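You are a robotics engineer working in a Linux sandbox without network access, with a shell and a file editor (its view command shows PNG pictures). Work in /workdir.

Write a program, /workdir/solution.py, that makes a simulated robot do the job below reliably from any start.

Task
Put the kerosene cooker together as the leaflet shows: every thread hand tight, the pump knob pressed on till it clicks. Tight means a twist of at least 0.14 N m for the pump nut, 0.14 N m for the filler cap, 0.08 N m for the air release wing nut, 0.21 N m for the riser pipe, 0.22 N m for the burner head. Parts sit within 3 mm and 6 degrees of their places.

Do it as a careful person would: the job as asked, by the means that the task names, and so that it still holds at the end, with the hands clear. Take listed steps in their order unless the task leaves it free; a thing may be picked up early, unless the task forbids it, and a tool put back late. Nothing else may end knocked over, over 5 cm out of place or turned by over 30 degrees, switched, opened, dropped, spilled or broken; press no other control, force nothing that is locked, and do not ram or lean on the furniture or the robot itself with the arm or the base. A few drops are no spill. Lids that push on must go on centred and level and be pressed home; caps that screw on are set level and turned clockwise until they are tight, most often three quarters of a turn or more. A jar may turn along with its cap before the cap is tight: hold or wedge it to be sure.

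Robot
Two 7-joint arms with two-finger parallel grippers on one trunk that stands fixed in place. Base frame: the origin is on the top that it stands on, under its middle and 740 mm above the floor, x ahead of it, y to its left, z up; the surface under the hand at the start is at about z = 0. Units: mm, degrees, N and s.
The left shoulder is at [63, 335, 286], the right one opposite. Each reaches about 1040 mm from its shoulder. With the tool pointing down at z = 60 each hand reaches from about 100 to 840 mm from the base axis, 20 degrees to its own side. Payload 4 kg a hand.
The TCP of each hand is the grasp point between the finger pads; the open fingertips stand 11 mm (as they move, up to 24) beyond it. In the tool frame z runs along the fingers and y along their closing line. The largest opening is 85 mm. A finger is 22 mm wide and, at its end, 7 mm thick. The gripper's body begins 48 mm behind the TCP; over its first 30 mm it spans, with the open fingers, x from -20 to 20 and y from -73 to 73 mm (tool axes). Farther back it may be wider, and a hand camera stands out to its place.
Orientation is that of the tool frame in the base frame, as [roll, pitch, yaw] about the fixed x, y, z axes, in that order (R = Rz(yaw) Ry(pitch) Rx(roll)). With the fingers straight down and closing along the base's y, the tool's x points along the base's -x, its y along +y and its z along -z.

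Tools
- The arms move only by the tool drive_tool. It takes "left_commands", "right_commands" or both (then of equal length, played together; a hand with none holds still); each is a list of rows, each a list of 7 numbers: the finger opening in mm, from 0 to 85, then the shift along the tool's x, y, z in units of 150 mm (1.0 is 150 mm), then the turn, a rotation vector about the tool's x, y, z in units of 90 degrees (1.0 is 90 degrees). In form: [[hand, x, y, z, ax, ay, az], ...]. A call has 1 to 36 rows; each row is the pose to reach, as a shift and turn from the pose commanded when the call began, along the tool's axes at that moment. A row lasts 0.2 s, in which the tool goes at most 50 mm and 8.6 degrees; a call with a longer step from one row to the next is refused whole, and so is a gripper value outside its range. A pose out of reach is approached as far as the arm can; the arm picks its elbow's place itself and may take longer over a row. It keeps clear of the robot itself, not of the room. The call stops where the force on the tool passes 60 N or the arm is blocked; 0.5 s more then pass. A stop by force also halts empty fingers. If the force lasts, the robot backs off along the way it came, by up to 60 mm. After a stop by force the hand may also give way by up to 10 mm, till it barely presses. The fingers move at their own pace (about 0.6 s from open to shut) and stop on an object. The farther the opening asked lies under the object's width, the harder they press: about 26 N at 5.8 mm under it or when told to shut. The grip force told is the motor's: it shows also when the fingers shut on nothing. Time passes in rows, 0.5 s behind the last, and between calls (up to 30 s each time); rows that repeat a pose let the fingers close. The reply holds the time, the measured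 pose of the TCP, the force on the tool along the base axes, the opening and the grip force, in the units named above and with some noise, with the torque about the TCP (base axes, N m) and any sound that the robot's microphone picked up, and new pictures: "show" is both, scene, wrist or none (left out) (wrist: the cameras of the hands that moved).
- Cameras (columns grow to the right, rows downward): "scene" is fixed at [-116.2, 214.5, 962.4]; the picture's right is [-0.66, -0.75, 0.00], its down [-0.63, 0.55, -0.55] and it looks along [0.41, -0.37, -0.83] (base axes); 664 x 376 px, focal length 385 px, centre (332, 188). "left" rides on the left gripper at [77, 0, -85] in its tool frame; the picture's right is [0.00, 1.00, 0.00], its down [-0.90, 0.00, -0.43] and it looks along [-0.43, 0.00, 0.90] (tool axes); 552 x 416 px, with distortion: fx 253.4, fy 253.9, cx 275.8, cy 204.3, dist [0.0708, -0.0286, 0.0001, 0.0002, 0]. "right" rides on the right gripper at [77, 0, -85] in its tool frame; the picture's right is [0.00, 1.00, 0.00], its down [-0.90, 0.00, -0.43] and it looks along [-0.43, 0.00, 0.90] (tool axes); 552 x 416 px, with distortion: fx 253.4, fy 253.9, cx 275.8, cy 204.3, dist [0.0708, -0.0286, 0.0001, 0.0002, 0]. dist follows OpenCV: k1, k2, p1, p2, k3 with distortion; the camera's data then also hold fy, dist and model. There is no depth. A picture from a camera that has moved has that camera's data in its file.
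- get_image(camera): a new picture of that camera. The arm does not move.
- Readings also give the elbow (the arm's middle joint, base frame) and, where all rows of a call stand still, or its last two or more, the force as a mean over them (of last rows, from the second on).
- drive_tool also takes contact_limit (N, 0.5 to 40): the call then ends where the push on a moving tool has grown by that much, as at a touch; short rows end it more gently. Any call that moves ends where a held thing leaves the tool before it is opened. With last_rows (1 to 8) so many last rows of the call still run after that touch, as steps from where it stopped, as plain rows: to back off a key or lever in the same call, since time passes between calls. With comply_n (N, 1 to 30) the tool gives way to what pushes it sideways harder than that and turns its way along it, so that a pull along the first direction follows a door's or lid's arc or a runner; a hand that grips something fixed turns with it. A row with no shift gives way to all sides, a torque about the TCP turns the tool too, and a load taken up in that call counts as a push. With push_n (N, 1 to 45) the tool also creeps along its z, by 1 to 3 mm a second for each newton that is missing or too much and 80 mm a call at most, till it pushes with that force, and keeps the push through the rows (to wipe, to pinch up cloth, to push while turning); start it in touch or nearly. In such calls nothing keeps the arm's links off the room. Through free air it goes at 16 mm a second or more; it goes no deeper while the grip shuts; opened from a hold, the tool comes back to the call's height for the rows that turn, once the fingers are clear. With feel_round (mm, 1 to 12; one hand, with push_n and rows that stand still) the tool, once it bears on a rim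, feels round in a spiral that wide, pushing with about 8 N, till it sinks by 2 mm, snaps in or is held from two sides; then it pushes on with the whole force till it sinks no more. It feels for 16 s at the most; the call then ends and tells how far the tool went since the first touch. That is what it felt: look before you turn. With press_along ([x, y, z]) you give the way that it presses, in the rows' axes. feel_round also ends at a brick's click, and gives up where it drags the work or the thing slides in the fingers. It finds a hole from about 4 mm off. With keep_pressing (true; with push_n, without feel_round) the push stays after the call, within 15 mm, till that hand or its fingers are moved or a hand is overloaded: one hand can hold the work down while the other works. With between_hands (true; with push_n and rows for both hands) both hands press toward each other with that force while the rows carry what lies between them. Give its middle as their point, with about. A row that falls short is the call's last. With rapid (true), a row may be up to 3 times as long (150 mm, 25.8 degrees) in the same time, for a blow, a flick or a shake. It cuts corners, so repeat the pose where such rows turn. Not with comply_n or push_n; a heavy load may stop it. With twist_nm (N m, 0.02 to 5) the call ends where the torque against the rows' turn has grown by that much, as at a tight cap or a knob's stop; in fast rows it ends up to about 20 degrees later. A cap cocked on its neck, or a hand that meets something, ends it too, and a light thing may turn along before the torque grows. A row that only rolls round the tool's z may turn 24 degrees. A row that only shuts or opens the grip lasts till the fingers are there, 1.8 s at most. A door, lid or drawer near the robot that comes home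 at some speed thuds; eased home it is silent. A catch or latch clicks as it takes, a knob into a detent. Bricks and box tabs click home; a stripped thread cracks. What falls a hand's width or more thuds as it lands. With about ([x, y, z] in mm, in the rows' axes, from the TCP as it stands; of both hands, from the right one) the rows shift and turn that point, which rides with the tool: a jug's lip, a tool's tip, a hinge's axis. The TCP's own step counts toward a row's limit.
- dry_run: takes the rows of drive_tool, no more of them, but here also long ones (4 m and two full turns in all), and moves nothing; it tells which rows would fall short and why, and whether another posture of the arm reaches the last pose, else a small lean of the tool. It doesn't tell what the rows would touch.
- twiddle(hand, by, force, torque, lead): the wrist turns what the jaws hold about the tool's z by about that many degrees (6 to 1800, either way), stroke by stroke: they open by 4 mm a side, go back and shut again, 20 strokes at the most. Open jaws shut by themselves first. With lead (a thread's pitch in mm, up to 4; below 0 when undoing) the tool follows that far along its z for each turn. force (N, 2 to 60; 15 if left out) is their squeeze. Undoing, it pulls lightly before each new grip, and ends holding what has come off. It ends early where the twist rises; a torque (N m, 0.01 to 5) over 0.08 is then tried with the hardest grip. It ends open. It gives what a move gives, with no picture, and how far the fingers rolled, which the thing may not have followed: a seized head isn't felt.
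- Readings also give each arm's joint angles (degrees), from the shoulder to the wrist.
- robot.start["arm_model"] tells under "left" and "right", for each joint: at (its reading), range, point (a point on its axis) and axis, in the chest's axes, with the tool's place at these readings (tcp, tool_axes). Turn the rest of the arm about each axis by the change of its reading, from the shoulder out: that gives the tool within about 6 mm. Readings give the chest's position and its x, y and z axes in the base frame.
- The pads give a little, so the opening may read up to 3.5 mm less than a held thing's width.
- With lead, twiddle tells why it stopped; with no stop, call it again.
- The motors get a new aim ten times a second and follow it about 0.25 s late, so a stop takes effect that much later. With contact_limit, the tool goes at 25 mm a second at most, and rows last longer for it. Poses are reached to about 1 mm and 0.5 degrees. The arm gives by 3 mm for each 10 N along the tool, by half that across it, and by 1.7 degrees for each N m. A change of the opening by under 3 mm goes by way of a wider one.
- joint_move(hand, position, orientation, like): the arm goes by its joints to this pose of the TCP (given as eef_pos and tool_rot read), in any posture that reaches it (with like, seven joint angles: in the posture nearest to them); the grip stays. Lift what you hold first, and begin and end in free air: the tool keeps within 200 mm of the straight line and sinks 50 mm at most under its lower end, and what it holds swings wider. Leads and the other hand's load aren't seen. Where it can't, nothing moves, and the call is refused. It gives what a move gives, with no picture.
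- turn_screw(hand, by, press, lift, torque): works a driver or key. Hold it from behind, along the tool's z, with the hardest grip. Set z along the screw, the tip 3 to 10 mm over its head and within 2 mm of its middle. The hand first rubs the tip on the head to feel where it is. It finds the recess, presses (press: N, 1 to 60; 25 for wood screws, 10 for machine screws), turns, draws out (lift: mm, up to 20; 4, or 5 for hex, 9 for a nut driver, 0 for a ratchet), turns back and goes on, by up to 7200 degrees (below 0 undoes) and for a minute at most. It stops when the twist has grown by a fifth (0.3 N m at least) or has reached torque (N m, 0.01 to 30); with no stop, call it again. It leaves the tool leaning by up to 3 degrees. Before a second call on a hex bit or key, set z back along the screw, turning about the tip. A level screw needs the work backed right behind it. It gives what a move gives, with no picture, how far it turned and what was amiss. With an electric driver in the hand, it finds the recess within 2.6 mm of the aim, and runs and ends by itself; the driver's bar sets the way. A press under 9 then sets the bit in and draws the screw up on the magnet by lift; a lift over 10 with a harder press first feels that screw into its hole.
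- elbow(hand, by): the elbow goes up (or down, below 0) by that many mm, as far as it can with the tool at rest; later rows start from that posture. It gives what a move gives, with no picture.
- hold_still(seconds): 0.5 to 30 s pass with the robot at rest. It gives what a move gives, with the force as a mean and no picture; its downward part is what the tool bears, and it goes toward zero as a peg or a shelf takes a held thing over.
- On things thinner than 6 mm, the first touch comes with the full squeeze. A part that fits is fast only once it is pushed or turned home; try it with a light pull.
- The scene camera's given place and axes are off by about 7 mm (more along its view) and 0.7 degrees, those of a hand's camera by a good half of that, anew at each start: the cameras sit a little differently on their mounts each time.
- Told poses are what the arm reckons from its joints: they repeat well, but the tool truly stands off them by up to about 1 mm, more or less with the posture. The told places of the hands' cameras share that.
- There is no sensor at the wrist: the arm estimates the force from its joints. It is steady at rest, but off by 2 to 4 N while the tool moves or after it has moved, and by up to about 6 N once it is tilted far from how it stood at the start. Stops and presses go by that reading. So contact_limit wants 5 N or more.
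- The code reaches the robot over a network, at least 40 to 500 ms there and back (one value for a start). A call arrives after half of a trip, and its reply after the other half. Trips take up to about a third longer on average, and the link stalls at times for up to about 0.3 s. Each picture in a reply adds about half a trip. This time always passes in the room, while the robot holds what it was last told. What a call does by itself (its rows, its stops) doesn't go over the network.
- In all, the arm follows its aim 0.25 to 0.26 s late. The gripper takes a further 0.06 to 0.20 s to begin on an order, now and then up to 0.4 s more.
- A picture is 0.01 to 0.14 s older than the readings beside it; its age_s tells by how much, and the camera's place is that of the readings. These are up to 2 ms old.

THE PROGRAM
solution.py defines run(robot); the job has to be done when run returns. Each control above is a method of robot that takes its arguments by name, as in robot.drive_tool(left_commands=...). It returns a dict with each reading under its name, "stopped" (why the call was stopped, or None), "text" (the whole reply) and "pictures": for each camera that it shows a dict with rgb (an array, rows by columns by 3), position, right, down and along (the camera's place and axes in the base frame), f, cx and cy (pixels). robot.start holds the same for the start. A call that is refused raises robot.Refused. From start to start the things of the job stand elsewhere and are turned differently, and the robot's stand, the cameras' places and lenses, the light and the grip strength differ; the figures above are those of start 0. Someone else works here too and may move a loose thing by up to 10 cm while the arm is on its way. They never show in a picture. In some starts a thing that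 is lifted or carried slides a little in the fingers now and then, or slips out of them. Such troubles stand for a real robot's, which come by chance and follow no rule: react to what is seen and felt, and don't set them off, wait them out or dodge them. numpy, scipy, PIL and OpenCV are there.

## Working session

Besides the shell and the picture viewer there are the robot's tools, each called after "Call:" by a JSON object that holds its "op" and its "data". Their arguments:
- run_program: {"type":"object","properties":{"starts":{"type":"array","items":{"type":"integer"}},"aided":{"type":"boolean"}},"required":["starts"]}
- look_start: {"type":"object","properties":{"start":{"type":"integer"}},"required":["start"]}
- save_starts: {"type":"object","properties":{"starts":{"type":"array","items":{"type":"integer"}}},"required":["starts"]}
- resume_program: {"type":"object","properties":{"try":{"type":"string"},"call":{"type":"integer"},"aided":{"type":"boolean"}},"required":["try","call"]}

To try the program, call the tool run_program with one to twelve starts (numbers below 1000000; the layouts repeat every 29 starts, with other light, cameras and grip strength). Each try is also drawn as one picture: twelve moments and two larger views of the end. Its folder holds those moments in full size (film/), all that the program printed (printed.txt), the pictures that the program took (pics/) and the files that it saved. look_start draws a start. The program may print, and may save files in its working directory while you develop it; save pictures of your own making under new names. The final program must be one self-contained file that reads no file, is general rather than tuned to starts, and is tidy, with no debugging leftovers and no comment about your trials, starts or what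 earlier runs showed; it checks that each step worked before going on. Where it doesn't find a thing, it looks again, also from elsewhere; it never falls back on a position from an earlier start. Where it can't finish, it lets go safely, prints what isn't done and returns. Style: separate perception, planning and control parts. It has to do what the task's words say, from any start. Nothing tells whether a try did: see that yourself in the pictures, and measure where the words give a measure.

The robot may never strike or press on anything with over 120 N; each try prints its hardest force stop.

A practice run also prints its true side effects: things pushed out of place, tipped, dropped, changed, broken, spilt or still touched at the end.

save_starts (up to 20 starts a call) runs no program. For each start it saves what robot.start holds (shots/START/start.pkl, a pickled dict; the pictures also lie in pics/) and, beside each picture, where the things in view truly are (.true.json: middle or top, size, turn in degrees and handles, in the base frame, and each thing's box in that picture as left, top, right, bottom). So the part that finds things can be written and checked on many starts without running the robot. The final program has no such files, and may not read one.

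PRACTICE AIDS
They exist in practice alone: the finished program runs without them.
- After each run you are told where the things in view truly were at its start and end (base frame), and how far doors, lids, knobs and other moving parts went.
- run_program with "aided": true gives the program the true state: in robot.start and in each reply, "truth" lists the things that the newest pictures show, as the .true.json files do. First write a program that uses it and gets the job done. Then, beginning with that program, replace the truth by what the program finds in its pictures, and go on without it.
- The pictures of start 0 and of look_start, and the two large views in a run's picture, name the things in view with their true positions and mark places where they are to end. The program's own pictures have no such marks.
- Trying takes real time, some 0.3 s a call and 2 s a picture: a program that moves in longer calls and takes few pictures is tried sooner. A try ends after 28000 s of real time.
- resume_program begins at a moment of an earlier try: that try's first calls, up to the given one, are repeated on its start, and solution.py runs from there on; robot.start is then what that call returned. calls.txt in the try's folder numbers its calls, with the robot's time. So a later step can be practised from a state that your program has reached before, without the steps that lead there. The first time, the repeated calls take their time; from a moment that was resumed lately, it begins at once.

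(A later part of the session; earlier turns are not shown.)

```bash
cd /workdir; sed -n 1,135p runs/025_start100/log.txt | grep -v went | cut -c1-200; grep -h -B3 -A3 "found no way" runs/025_start1{00,05,10}/log.txt | cut -c1-170
```

```text
   0.0 #0 pid 20959 /workdir/runs/025_start100 02:07:00
  78.1 #29   large tank q0.54 n1090 [ 243.9 -155.3   56.5] t0.0 3.9s
  93.6 #32 SETBACK the right arm has no free way None travel<view_from<explore<survey<run<run<<module><_
 129.0 #42   large rts board q0.72 n1132 [ 331.1 -425.7    4. ] t0.0 0.9s
 129.0 #42   large od holder q0.55 n1106 [183.9 141.2  20. ] t0.0 0.9s
 129.0 #42   rods ['p plunger q0.60 n149 [202.2  39.   46. ] t0.2', 'ooker leg q0.43 n403 [192.4  90.6 105.5] t0.3', 'ooker leg q0.42 n304 [183.1 141.  105.5] t0.4', 'ooker leg q0.43 n292 [173.9 191.3
 129.0 #42   large n support q0.60 n2826 [421.9 148.4  11. ] t0.0 1.3s
 202.0 #56   large rts board q0.79 n1135 [ 330.5 -424.8    4. ] t0.0 1.2s
 202.0 #56   large od holder q0.57 n1109 [183.  141.9  20. ] t0.0 1.4s
 202.0 #56   rods ['p plunger q0.61 n149 [200.9  39.5  46. ] t0.2', 'ooker leg q0.44 n403 [191.2  90.9 105.5] t0.2', 'ooker leg q0.43 n304 [182.2 141.4 105.5] t0.4', 'ooker leg q0.43 n292 [173.4 192.1
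 202.0 #56   large n support q0.66 n2603 [422.7 149.8  11. ] t0.0 2.6s
 202.0 #56   small 61.1s 
      urner cap q0.67 n248 [ 456.7 -109.7   14.6] t0.0 
      ming dish q0.64 n500 [ 432.  -427.1   14.3] t0.0 
      iller cap q0.62 n277 [ 450.3 -224.2    8.5] t0.0 
      rner head q0.59 n523 [ 518.5 -302.8   26.3] t0.0 
      re washer q0.58 n177 [ 219.2 -336.8   17.6] t0.0 
      iser pipe q0.66 n386 [ 262.9 -611.8   12.5] t93.9 
      pump nut q0.59 n223 [ 305.8 -624.9    7.5] t0.0 
      urner cap q0.52 n141 [ 535.1 -587.2   10.5] t0.0 
      pump knob q0.51 n213 [ 304.2 -337.2   20.6] t0.0 
       wing nut q0.32 n128 [ 196.6 -545.9   14.2] t100.8
 238.5 #58   find_again v22 iser pipe q0.71 n172 [ 262.4 -612.2   11.4] t94.2 moved [-0.5 -0.4 -1. ]  0.5s
 247.3 #60   find_again v23 iser pipe q0.72 n344 [ 262.4 -612.    11.5] t94.8 moved [-0.5 -0.2 -1. ]  0.8s
 247.3 #60   scrutiny iser pipe q0.66 n386 [ 262.9 -611.8   12.5] t93.9 -> iser pipe q0.72 n344 [ 262.4 -612.    11.5] t94.8 2 
 252.4 #62   find_again v24 urner cap q0.49 n70 [ 535.  -587.1   10.5] t0.0 moved [-0.2  0.2 -0. ]  0.5s
 261.2 #64   find_again v25 urner cap q0.50 n139 [ 535.  -587.2   10.5] t0.0 moved [-0.1  0.   0. ]  1.0s
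 276.6 #66   find_again v26 urner cap q0.55 n208 [ 535.  -587.1   10.6] t0.0 moved [-0.1  0.1  0.1]  1.4s
 276.6 #66   scrutiny urner cap q0.52 n141 [ 535.1 -587.2   10.5] t0.0 -> urner cap q0.55 n208 [ 535.  -587.1   10.6] t0.0 3 
 282.7 #68   find_again v27 pump knob q0.69 n87 [ 304.  -336.6   20.6] t0.0 moved [-0.2  0.5 -0. ]  0.1s
 282.7 #68   scrutiny pump knob q0.51 n213 [ 304.2 -337.2   20.6] t0.0 -> pump knob q0.69 n87 [ 304.  -336.6   20.6] t0.0 1 
 287.6 #70   find_again v28  wing nut q0.33 n77 [ 193.5 -547.1   14.2] t103.3 moved [-3.1 -1.2  0.1]  0.4s
 296.2 #72   find_again v29  wing nut q0.22 n174 [ 194.6 -546.7   13.4] t102.9 moved [-2.  -0.8 -0.7]  0.7s
 305.4 #74   find_again v30  wing nut q0.19 n250 [ 194.5 -546.    11.8] t107.2 moved [-2.  -0.1 -2.4]  0.9s
 305.4 #74   scrutiny  wing nut q0.32 n128 [ 196.6 -545.9   14.2] t100.8 -> None None 
 305.4 #74   small 12.2s 
       wing nut q0.32 n101 [ 310.3 -332.3   14.2] t102.2
 323.5 #76   find_again v31  wing nut q0.30 n58 [ 316.7 -329.    22. ] t0.0 moved [6.4 3.3 7.8]  0.3s
 332.1 #78   find_again v32  wing nut q0.22 n132 [ 316.7 -329.5   22. ] t0.0 moved [6.4 2.8 7.8]  0.5s
 340.9 #80   find_again v33  wing nut q0.23 n202 [ 316.4 -330.    22. ] t0.0 moved [6.1 2.3 7.8]  0.7s
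 340.9 #80   scrutiny  wing nut q0.32 n101 [ 310.3 -332.3   14.2] t102.2 -> None None 
 340.9 #80   small 11.7s 
       wing nut q0.28 n163 [  12.2 -252.6   14. ] t0.0
 340.9 #80   scrutiny  wing nut q0.28 n163 [  12.2 -252.6   14. ] t0.0 -> None None 
 340.9 #80   small 11.4s 
       wing nut q0.28 n175 [ 467.5 -304.1   12.2] t106.9
 340.9 #80 == fibre washer cpu 127 mem 359 02:19:00
 340.9 #80   plan ('L', np.float64(2.3), 'lean 0', None) 0.6s
 380.4 #84   find_again v34 re washer q0.58 n69 [ 218.5 -337.1   17.6] t0.0 moved [-0.8 -0.3 -0. ]  0.1s
 380.4 #84   followed re washer q0.58 n69 [ 218.5 -337.1   17.6] t0.0 1
 384.9 #86   find_again v35 re washer q0.66 n167 [ 219.  -337.2   17.6] t0.0 moved [ 0.5 -0.1  0. ]  0.1s
 384.9 #86   followed re washer q0.66 n167 [ 219.  -337.2   17.6] t0.0 2
 388.2 #87   probe 10 False left 0.7 part  [2.6, 0.2, 2.3]
 391.8 #89   lifted 24.9 25.0 [ 0.4  0.  22.1]
 400.5 #92   find_in_hand v36 q0.60 n89 d[ 0.  -0.1  0. ] r[ 0.  0. -0.] at [ 243.5 -153.7  120.6]  0.2s
 400.5 #92   find_cooker v36 q0.54 n574 d[ 0.1 -0.4 -0. ] at [ 243.4 -154.    -0. ] 47.6  0.1s
 403.3 #94   find_in_hand v37 q0.65 n89 d[ 0. -0.  0.] r[ 0.  0. -0.] at [ 243.7 -153.6  102.1]  0.1s
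 403.3 #94   find_cooker v37 q0.53 n570 d[ 0.   0.4 -0. ] at [ 243.5 -153.7   -0. ] 47.6  0.0s
 407.1 #96   probe 6 True left 8.4 part [ 243.  -153.7   87.7] [2.0, 0.1, 1.1]
 410.8 #99   find_cooker v38 q0.55 n565 d[ 0.  -0.3  0. ] at [ 243.5 -153.9   -0. ] 47.6  0.0s
 410.8 #99   find_on_cooker v38 re washer q0.60 n87 [ 243.1 -154.    88.1] t0.3 d[-0.4 -0.1  0.6]  0.1s
 410.8 #99 == pump plunger cpu 130 mem 359 02:19:57
 410.8 #99   plan ('L', np.float64(1.2), 'lean 0', None) 0.4s
 416.7 #102   find_again v39 p plunger q0.57 n46 [201.3  39.5  46. ] t0.7 moved [ 0.4  0.1 -0. ]  0.1s
 416.7 #102   followed p plunger q0.61 n46 [201.3  39.5  46. ] t0.7 1
 419.6 #104   find_again v40 p plunger q0.61 n104 [201.5  39.4  46. ] t0.7 moved [ 0.2 -0.1 -0. ]  0.1s
 419.6 #104   followed p plunger q0.61 n104 [201.5  39.4  46. ] t0.7 2
 422.8 #105   probe 10 False left 0.9 part  [1.9, -0.9, -0.3]
 427.5 #107   lifted 6.1 24.1 [ 0.5 -0.  81.8]
 431.1 #109   find_in_hand v41 q0.50 n88 d[ 0.  -0.1  0. ] r[ 0.  0. -0.] at [ 280.1 -114.   178. ]  0.2s
 431.1 #109   find_cooker v41 q0.60 n552 d[0.1 0.4 0. ] at [ 243.6 -153.5    0. ] 47.5  0.1s
 434.0 #111   find_in_hand v42 q0.54 n88 d[0.1 0.  0. ] r[0. 0. 0.] at [ 280.  -113.9  160.4]  0.2s
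 434.0 #111   find_cooker v42 q0.60 n571 d[ 0.2 -0.3  0. ] at [ 243.7 -153.7    0. ] 47.6  0.1s
 440.7 #113   probe 6 True left 6.3 part [ 280.  -113.5   77.9] [3.2, 0.1, 1.1]
 444.7 #116   find_cooker v43 q0.61 n611 d[-0.2 -0.1 -0. ] at [ 243.5 -153.8    0. ] 47.6  0.1s
 444.7 #116   find_on_cooker v43 p plunger q0.55 n74 [ 279.5 -113.8  118.3] t0.4 d[-0.3 -0.   0.2]  0.1s
 444.7 #116 == air release wing nut cpu 132 mem 359 02:20:35
 444.7 #116   plan None 0.3s
 444.7 #116 SETBACK there is no way to take it [ 467.5 -304.1   12.2] plan<take
 444.7 #116 SEARCH air release wing nut [ 467.5 -304.1   12.2]
 461.0 #121   small 1.0s
 515.2 #132   small 6.7s 
       wing nut q0.36 n144 [ 229.7 -335.6   22. ] t0.0
 526.8 #134   find_again v51  wing nut q0.35 n84 [ 220.9 -329.4   14.1] t104.0 moved [-8.8  6.2 -7.9]  0.2s
 535.4 #136   find_again v52  wing nut q0.34 n157 [ 220.8 -329.4   14.3] t104.0 moved [-8.9  6.1 -7.7]  0.4s
 544.2 #138   find_again v53  wing nut q0.31 n246 [ 221.6 -329.1   13.7] t99.2 moved [-8.1  6.4 -8.3]  0.6s
2236.9 #566   followed iser pipe q1.00 n353 [359.9  11.1  11.3] t94.6 2
2240.9 #567   probe 10 False left 0.6 part  [3.9, -0.1, 0.5]
2244.8 #569   lifted 27.9 21.0 [-13.3  -0.   24.9]
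2252.6 #571 SETBACK the left arm refused a move (it found no way there; nothing moved) None call<swing<follow<travel<approach<set_down
2260.3 #572   went left [354.8  14.1  70.9] 1 tres 0.0 [ 42.  58.  -0.  68.  -7.  90. -10.]
2261.3 #573   find_in_hand v169 q0.60 n210 d[-1.1 -0.3 -0.6] r[-0.  -9.7 -0. ] at [359.2  12.   52.5]  0.3s
2265.2 #575   probe 6 True left 7.0 part [332.5  27.   13.7] [2.4, 0.4, 1.5]
--
2290.1 #583   followed iser pipe q1.00 n336 [359.7  11.4  11.5] t95.4 2
2294.0 #584   probe 10 False left 0.8 part  [-3.3, -1.1, 0.4]
2297.9 #586   lifted 27.9 21.2 [-11.4  -0.   27.5]
2297.9 #587 SETBACK the right arm refused a move (it found no way there; nothing moved) None call<swing<follow<travel<approach<set_down
2299.8 #588   went right [356.4  13.2  70.7] 1 tres 0.0 [ 23.  54.  -4.  86. -35.  72. -35.]
2300.9 #589   find_in_hand v172 q0.52 n162 d[-0.3 -0.3 -0.4] r[-0.  0. -0.] at [360.2  11.9  57.2]  0.3s
2304.6 #591   probe 6 True left 7.4 part [331.8  27.7  15.1] [-3.7, 0.7, 2.4]
--
  68.7 #28 SETBACK the right arm has no free way None travel<view_from<explore<survey<run<run<<module><_
  68.7 #28 SETBACK the right arm has no free way None travel<view_from<explore<survey<run<run<<module><_
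  68.7 #28 SETBACK the right arm has no free way None travel<view_from<explore<survey<run<run<<module><_
  68.7 #29 SETBACK the right arm refused a move (it found no way there; nothing moved) None call<swing<follow<travel<view_from<explore<survey<
  80.7 #31   went right [109.3 137.6 315. ] 2 tres 0.0 [  83.   22.   -1.   77.    0.   81. -150.]
  81.6 #32   large tank q0.58 n1304 [ 276.5 -454.5   56.5] t0.0 2.8s
  86.8 #33   went left [350.  252.6 335. ] 1 tres 0.0 [ 30.  -2.  15. 103.   0.  79.   0.]
--
1171.2 #430   followed rner head q0.49 n1097 [ 152.2 -840.8   20.3] t71.5 4
1179.0 #431   probe 10 False left 0.8 part  [-0.9, -0.2, 0.1]
1182.3 #433   lifted 49.6 20.1 [-35.1  -0.   41.3]
1188.1 #435 SETBACK the right arm refused a move (it found no way there; nothing moved) None call<swing<follow<travel<approach<set_down
1193.8 #436   went right [ 131.3 -850.5   82.6] 1 tres 0.0 [-92.  49.   2.  78. -22.  65. -50.]
1194.8 #437   find_in_hand v74 q0.56 n299 d[0.3 0.1 0.1] r[-0.  0. -0.] at [ 152.1 -840.3   64.8]  0.5s
1199.0 #439   probe 6 True left 7.6 part [ 174.8 -830.8   12.3] [-1.4, 1.6, -1.3]
--
 529.1 #186   followed iller cap q0.78 n260 [ 192.  -431.5   16.4] t0.0 2
 532.1 #187   probe 10 False left 0.5 part  [1.6, -1.6, -0.5]
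 534.5 #189   lifted 34.8 32.4 [ 8.9 -0.  28.7]
 534.5 #190 SETBACK the left arm refused a move (it found no way there; nothing moved) None call<swing<follow<travel<approach<set_down
 536.2 #191   went left [ 194.9 -428.7   82.7] 1 tres 0.0 [  71.   70.    1.   31.  -25.   69. -109.]
 537.1 #192   find_in_hand v49 q0.82 n137 d[-0.1  0.  -0. ] r[ 0. -0. -0.] at [ 192.2 -431.5   61.1]  0.2s
 541.0 #194   probe 6 True left 6.6 part [ 192.4 -432.     7.9] [-0.6, -1.2, 0.5]
```

```bash
cd /workdir; ls tmp/c7_* 2>/dev/null | wc -l; tail -n 3 c7a.log c7b.log; ps aux | grep c7.py | head; wc -l src/*
```

```text
6
==> c7a.log <==
               ~~~~~~~~~~~~~~~~~~^^^
IndexError: list index out of range


==> c7b.log <==
025_start105 68 2 [ 430.01 -705.63   18.47] 0 
025_start106 87 4 [ 547.78 -222.69   10.6 ] 0 
025_start107 77 2 [ 82.22 -74.76  10.47] 0 
agent    24377  0.0  0.0   4320  2684 ?        S    03:22   0:00 grep c7.py
   128 src/a_head.py
   153 src/b_shapes.py
    46 src/c_hand.py
   193 src/c_kinds.py
   232 src/d_view.py
    30 src/e_calib.py
   535 src/e_find.py
    52 src/f_kin.py
    97 src/g_room.py
   161 src/i_route.py
    42 src/j_survey.py
   226 src/k_grasp.py
   143 src/l_arm.py
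   272 src/m_bench.py
   379 src/n_job.py
  2689 total
```

```bash
cd /workdir; cat c7.py; cat src/d_view*
```

```text
exec(open('rp.py').read())
import sys,glob,os,re
LOG=[]; _rf=refine
def samples(view,kind,pose):
    (points, normals), eye, body = [values[::2] for values in kind.skin], carry(inverse(pose), view.eye), [(kind.solids, np.eye(4))]
    sight = unit(eye - points); facing = (sight * normals).sum(1, keepdims=True)
    vis=(facing[:, 0] > 0.2)& ~hidden(points + 0.3 * normals, eye, body); up=((2 * facing * normals - sight) @ pose[2, :3])[vis]
    inner=((points[:,:2]*normals[:,:2]).sum(1)<-1)|((normals[:,2]<-0.9)&(points[:,2]>5))
    rim, outward = contour(view, kind.solids, pose, spacing=2)[:2]
    halo = rim + (2 + 2 * np.linalg.norm(eye) / view.focal[0]) * outward
    halo = halo[~hidden(halo + 40 * unit(halo - eye), eye, body)]
    f=lambda c:(lambda px:np.float32(np.c_[sample(view.colour,px),sample(view.rgb,px).min(1),view.shows(px)]))(view.project(carry(pose,c)))
    return f(points[vis]),up,facing[vis,0],f(halo),np.linalg.norm(eye),inner[vis]
def refine(views,kind,*a,**o):
    pose,fit=_rf(views,kind,*a,**o); edge=fit.support*fit.count/(fit.count+15)
    if kind is INNER_CAP and fit.count>20 and edge>0.22: LOG.append((pose,edge,fit.count,[v.no for v in views],[samples(v,kind,pose) for v in views]))
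    return pose,fit
def dump(tag):
    for pose,edge,n,nos,s in LOG:
        mid=carry(pose,INNER_CAP.middle)
        rows.append(dict(run=run,tag=tag,d=np.linalg.norm(mid-true.middle),dt=angle_between(pose[:3,2],true.pose[:3,2]),edge=edge,n=n,tilt=tilt_of(pose),ttilt=tilt_of(true.pose),mid=mid,pose=pose,nos=nos,s=s))
    LOG.clear()
for run in sys.argv[1:]:
  try:
    log=open(f'runs/{run}/log.txt').read(); R=Rec(run); rows=[]; b=R.job(0).bench; room=b.room
    V=lambda n:R.view(n,b.arms[R.raw[n][2]=='right'].lens.mount.tolist(),b.arms[R.raw[n][2]=='right'].lens.table.tolist())
    part=log[log.index('== inner'):]; m=re.search('lifted',part)
    if m: last=int(re.findall(r'find_again v(\d+)',part[:m.start()])[-1]); true=find_again(*R.args('find_again',last))
    else: true=b.loose(INNER_CAP)[0]; last=71
    LOG.clear(); first=min(R.nos('find_again')); views=[V(n) for n in range(first)]
    early=b.likeliest_loose(INNER_CAP); moved=early and np.linalg.norm(early.middle-true.middle)>6 and early.quality>0.45
    if moved: true=early; last=first
    room.remove(*b.loose(INNER_CAP)); og=room.open_ground(); away=lambda s:og(s) and flat_distance(s,true.middle)>40
    find_small(views,Chart(views,b.tank.middle,700),[INNER_CAP],room.things,away,[]); dump('far')
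    for lv in (0,1): identify(views,INNER_CAP,true.middle,room.things,lv)
    dump('far')
    near=[]
    for n in range(first,last+1):
        v=V(n); px=v.project(true.middle[None]+lattice([-15,15],[-15,15],[0])); loc=carry(inverse(v.pose),true.middle)
        if loc[2]>0.75*np.linalg.norm(loc) and v.shows(px).all() and np.linalg.norm(loc)<300 and not hidden(true.middle[None],v.eye,[t.body for t in room.things]).any(): near.append(v)
    sets=[[v] for v in near[-8:]]+([near[-2:]] if len(near)>1 else [])+([near[:3]] if len(near)>2 else [])
    for vs in sets:
        for lv in (0,1): identify(vs,INNER_CAP,true.middle,room.things,lv)
        dump('near')
    # near negatives
    nos=sorted(set(R.nos('find_again'))); pairs=[(a,c) for a,c in zip(nos,nos[1:]) if c==a+1 and c<last-2]
    for a,c in pairs[::max(1,len(pairs)//4)][:4]:
        vs=[V(a),V(c)]; mid=vs[0].on_plane(np.array([[276,200.]]),0)[0]
        find_small(vs,Chart(vs,mid,170),[INNER_CAP],room.things,away,[]); dump('near')
    for no in nos:
        vs,thing,sc=R.args('find_again',no)
        if thing.kind is INNER_CAP and flat_distance(thing.middle,true.middle)>40 and no<last: find_again(vs,thing,sc); dump('near')
    pickle.dump(rows,open(f'tmp/c7_{run}.pkl','wb')); print(run,len(rows),len(near),true.middle,round(tilt_of(true.pose)),'moved' if moved else '',flush=True)
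  except Exception as e:
    import traceback; print(run,'ERR',traceback.format_exc()[-300:],flush=True)


# =============================================================================
# Perception: pictures, and fitting models to them
# =============================================================================

TABLE_TINT = np.float32([0.23, 0.10])


class Lens:
    """Where a camera sits on what carries it, and how it sees the colour of the table."""

    def __init__(self, mount):
        self.mount, self.table = mount, None

    def learn_table(self, views):
        tints = np.concatenate([view.tint[view.open > 0] for view in views])
        self.table = np.median(tints[tints[:, 0] > 0.7 * np.percentile(tints[:, 0], 92)], axis=0)


def camera_pose(picture):
    axes = np.array([picture["right"], picture["down"], picture["along"]]).T
    return pose_of(picture["position"], Rotation.from_matrix(axes).as_matrix())


class View:
    """A picture, with the pose of the tool that carried the camera and the opening of its fingers."""

    def __init__(self, picture, lens, tool=np.eye(4), width=None):
        self.lens, self.tool, self.width = lens, tool, width
        self.focal = np.array([picture["f"], picture.get("fy", picture["f"])])
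        self.centre = np.array([picture["cx"], picture["cy"]]) - 0.5
        self.radial = np.array(picture.get("dist", (0, 0)))[:2]
        self.rgb = blur(np.asarray(picture["rgb"], np.float32), 0.6)
        self.open = np.zeros(self.rgb.shape[:2], np.uint8)
        self.open[3:-3, 3:-3] = 255

    @property
    def pose(self):
        return self.tool @ self.lens.mount

    @property
    def eye(self):
        return self.pose[:3, 3]

    def project(self, points):
        local = carry(inverse(self.pose), points)
        xy = np.clip(local[..., :2] / np.maximum(local[..., 2:], 1e-3), -4, 4)
        r2 = np.minimum((xy ** 2).sum(-1, keepdims=True), 2.2)
        return xy * (1 + self.radial[0] * r2 + self.radial[1] * r2 ** 2) * self.focal + self.centre

    def rays(self, pixels):
        bent = (np.asarray(pixels, float) - self.centre) / self.focal
        xy = bent
        for _ in range(5):
            r2 = (xy ** 2).sum(-1, keepdims=True)
            xy = bent / (1 + self.radial[0] * r2 + self.radial[1] * r2 ** 2)
        return unit(np.concatenate([xy, np.ones_like(xy[..., :1])], -1)) @ self.pose[:3, :3].T

    def on_plane(self, pixels, height):
        rays = self.rays(pixels)
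        return self.eye + rays * (height - self.eye[2]) / np.minimum(rays[..., 2:], -1e-3)

    def shows(self, pixels):
        return sample(self.open, pixels) > 250

    def silhouette(self, clouds, margin):
        """A mask over the convex hulls of some sets of points."""
        mask = np.zeros_like(self.open)
        for cloud in clouds:
            hull = cv2.convexHull(np.round(self.project(cloud) * 8).astype(np.int32))
            cv2.fillConvexPoly(mask, hull, 255, shift=3)
        return cv2.dilate(mask, disc(margin)) > 0

    def mask_fingers(self):
        self.open[self.silhouette([carry(self.tool, plate.corners) for plate in fingers(self.width)], 2)] = 0
        return self

    @property
    def tint(self):
        """The logarithms of green over red and of green over blue."""
        logs = np.log(blur(self.rgb, 1.0) + 6)
        return logs[..., 1:2] - logs[..., ::2]

    @cached_property
    def bare(self):
        """A mask of the bare table: patches of its colour, with the glare that they shade into."""
        green, blue = np.moveaxis(self.tint - self.lens.table * [0, 1], 2, 0).astype(np.float32)
        green /= self.lens.table[0]
        bright = np.log(blur(self.rgb[..., 1], 1.0) + 25)
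        steep = [np.hypot(*np.gradient(blur(image, 1.0))) for image in (green, bright)]
        smooth = self.open * ((green > 0.15) & (np.abs(blue) < 0.17) & (steep[0] < 0.045) & (steep[1] < 0.05))
        count, patches = cv2.connectedComponents(cv2.morphologyEx(smooth, cv2.MORPH_OPEN, disc(3)), connectivity=4)
        sure = ndimage.mean(green > 0.78, patches, np.arange(count)) > 0.3
        sure[0] = False
        return cv2.dilate(np.uint8(255) * sure[patches], disc(1))

    @cached_property
    def colour(self):
        """The tint against grey, and the logarithm of the brightness against that of the table nearby."""
        bright, bare = np.log(self.rgb[..., 1] + 6), np.float32(self.bare[::8, ::8] > 0)
        level = (blur(bare * bright[::8, ::8], 7) + 0.01 * np.median(bright)) / (blur(bare, 7) + 0.01)
        shade = bright - cv2.resize(level, bright.shape[::-1])
        return np.dstack([self.tint - self.lens.table + TABLE_TINT, shade]).astype(np.float32)

    @cached_property
    def flow(self):
        """The strength of edges with twice their direction, as two channels."""
        gx, gy = (cv2.Sobel(self.rgb, cv2.CV_32F, *d, scale=0.25) for d in ((1, 0), (0, 1)))
        tensor = np.dstack([(gx * gx - gy * gy).sum(2), 2 * (gx * gy).sum(2)])
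        tensor /= (self.rgb.mean(2, keepdims=True) + 40) ** 2
        tensor /= np.linalg.norm(tensor, axis=2, keepdims=True) + 0.12 ** 2
        return blur(tensor * (self.open[..., None] > 0), 1.0)


def blur(image, sigma):
    return cv2.GaussianBlur(image, (0, 0), sigma)


def disc(radius):
    return cv2.getStructuringElement(cv2.MORPH_ELLIPSE, (2 * radius + 1,) * 2)


def sample(image, pixels):
    """The image at an array of pixel positions, interpolated."""
    flat = np.asarray(pixels, np.float32).reshape(-1, 2)
    count = len(flat)
    grid = np.zeros((count // 512 + 1, 512, 2), np.float32)
    grid.reshape(-1, 2)[:count] = flat
    values = cv2.remap(image, grid, None, cv2.INTER_LINEAR).reshape(-1, *image.shape[2:])[:count]
    return values.reshape(np.shape(pixels)[:-1] + image.shape[2:])


def contour(view, solids, pose, others=(), spacing=2.5):
    """A body's visible edge points and outward directions in its own frame, and their pixels and normals."""
    eye = carry(inverse(pose), view.eye)
    step = spacing * np.linalg.norm(eye) / view.focal[0]
    points, tangents, outward = map(np.concatenate, zip(*(solid.edges(eye, step) for solid in solids)))
    pixels = view.project(carry(pose, points))
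    keep = view.shows(pixels)
    keep[keep] = ~hidden(carry(pose, points + 0.25 * outward)[keep], view.eye, [(solids, pose), *others])
    points, pixels = points[keep], pixels[keep]
    along = unit(view.project(carry(pose, points + 0.1 * tangents[keep])) - pixels)
    return points, outward[keep], pixels, along[:, ::-1] * [1, -1]


def edge_match(view, solids, pose, trials, others, spacing):
    """How well a body's edges meet the picture's at each of some poses near the given one: (sums, count)."""
    points, _, _, normals = contour(view, solids, pose, others, spacing)
    wanted = np.c_[normals[:, 0] ** 2 - normals[:, 1] ** 2, 2 * normals.prod(1)]
    return (sample(view.flow, view.project(spread(trials, points))) * wanted).sum((1, 2)), len(points)


def contrast(colours, others, scale=0.08):
    """How clearly some colours differ from others, from 0 to 1."""
    off = (((colours - others) / scale) ** 2).sum(-1)
    return off / (off + 1)


def sheen_match(view, kind, pose, trials):
    """How well a polished part stands out from plain ground at each of some poses near the given one.

    It is grey wherever it mirrors the room."""
    points, normals = (values[::5] for values in kind.skin)
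    eye, body = carry(inverse(pose), view.eye), [(kind.solids, np.eye(4))]
    sight = unit(eye - points)
    facing = (sight * normals).sum(1, keepdims=True)
    upward = (2 * facing * normals - sight) @ pose[2, :3] > 0.25
    mirror = points[(facing[:, 0] > 0.2) & upward & ~hidden(points + 0.3 * normals, eye, body)]
    rim, outward = contour(view, kind.solids, pose, spacing=4)[:2]
    halo = rim + (2 + 2 * np.linalg.norm(eye) / view.focal[0]) * outward
    halo = halo[~hidden(halo + 40 * unit(halo - eye), eye, body)]
    if min(len(mirror), len(halo)) < 2:
        return np.zeros(len(trials))
    inside, around = (sample(view.colour, view.project(spread(trials, cloud)))[..., :2] for cloud in (mirror, halo))
    ground = np.median(around, axis=1, keepdims=True)
    grey = np.exp(-0.5 * (np.linalg.norm(inside, axis=-1) / 0.16) ** 2)
    clutter = np.minimum(contrast(around, ground), contrast(around, WOOD[:2]) + 0.1)
    return (grey * contrast(inside, ground)).mean(1) - clutter.mean(1)


def nearest_edges(view, pixels, normals, sigma):
    """For each pixel: how far along its normal the likeliest edge lies, and how clear it is (0 to 1)."""
    steps = span(math.ceil(2.5 * sigma) + 1, 0.5)
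    line = pixels[:, None] + steps[:, None] * normals[:, None]
    along = (normals[:, ::-1] * [1, -1])[:, None]
    profile = sum(sample(view.rgb, line + k * along) for k in (-1, 0, 1)) / 3
    slope = np.linalg.norm(profile[:, 2:] - profile[:, :-2], axis=-1) / (profile[:, 1:-1].mean(-1) + 40)
    before, here, after = slope[:, :-2], slope[:, 1:-1], slope[:, 2:]
    clarity = here ** 2 / (here ** 2 + 0.06 ** 2) * ((here >= before) & (here > after)) * view.shows(line[:, 2:-2])
    best = np.argmax(clarity * here ** 0.25 * np.exp(-0.5 * (steps[2:-2] / sigma) ** 2), axis=1)
    pick = np.arange(len(pixels)), best
    fine = (before[pick] - after[pick]) / np.minimum(before[pick] - 2 * here[pick] + after[pick], -1e-9) / 2
    return steps[2:-2][best] + 0.5 * np.clip(fine, -0.5, 0.5), clarity[pick]


@dataclass
class Fit:
    values: np.ndarray
    support: float      # the share of the model's edges that the pictures confirm
    count: int


def fit_edges(scene, start, slack, sigmas=(3, 2, 1.2, 0.8, 0.8), spacing=2.5, swell=0.01):
    """Adjust some values until the edges of bodies meet those in the pictures.

    scene(values) lists (view, solids, their pose, bodies in front); slack tells how far each value
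    is expected to be from its start, and swell how much thicker or thinner the bodies may look."""
    start, slack = np.append(start, 0.0), np.append(slack, swell)
    values = start.copy()
    miss = clarity = np.zeros(0)
    for sigma in sigmas:
        found = []
        for view, solids, pose, others in scene(values[:-1]):
            points, outward, pixels, normals = contour(view, solids, pose, others, spacing)
            offset, clear = nearest_edges(view, pixels, normals, sigma)
            found.append((points, outward, normals, (pixels * normals).sum(1) + offset, clear))

        def misses(trial):
            return np.concatenate([
                (view.project(carry(pose, points + trial[-1] * outward)) * normals).sum(1) - goal
                for (view, _, pose, _), (points, outward, normals, goal, _) in zip(scene(trial[:-1]), found)])

        clarity, miss = np.concatenate([entry[-1] for entry in found]), misses(values)
        jacobian = np.array([(misses(values + 0.01 * e) - miss) / 0.01 for e in np.eye(len(values))]).T
        for _ in range(4):
            weight = clarity / (1 + (miss / (0.6 * sigma)) ** 2) ** 2
            info = jacobian.T @ (weight[:, None] * jacobian) + np.diag(slack ** -2.0)
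            step = -np.linalg.solve(info, jacobian.T @ (weight * miss) + (values - start) / slack ** 2)
            values, miss = values + step, miss + jacobian @ step
    support = float(np.mean(clarity * np.exp(-0.5 * (miss / 0.8) ** 2))) if len(miss) else 0.0
    return Fit(values[:-1], support, len(miss))
```

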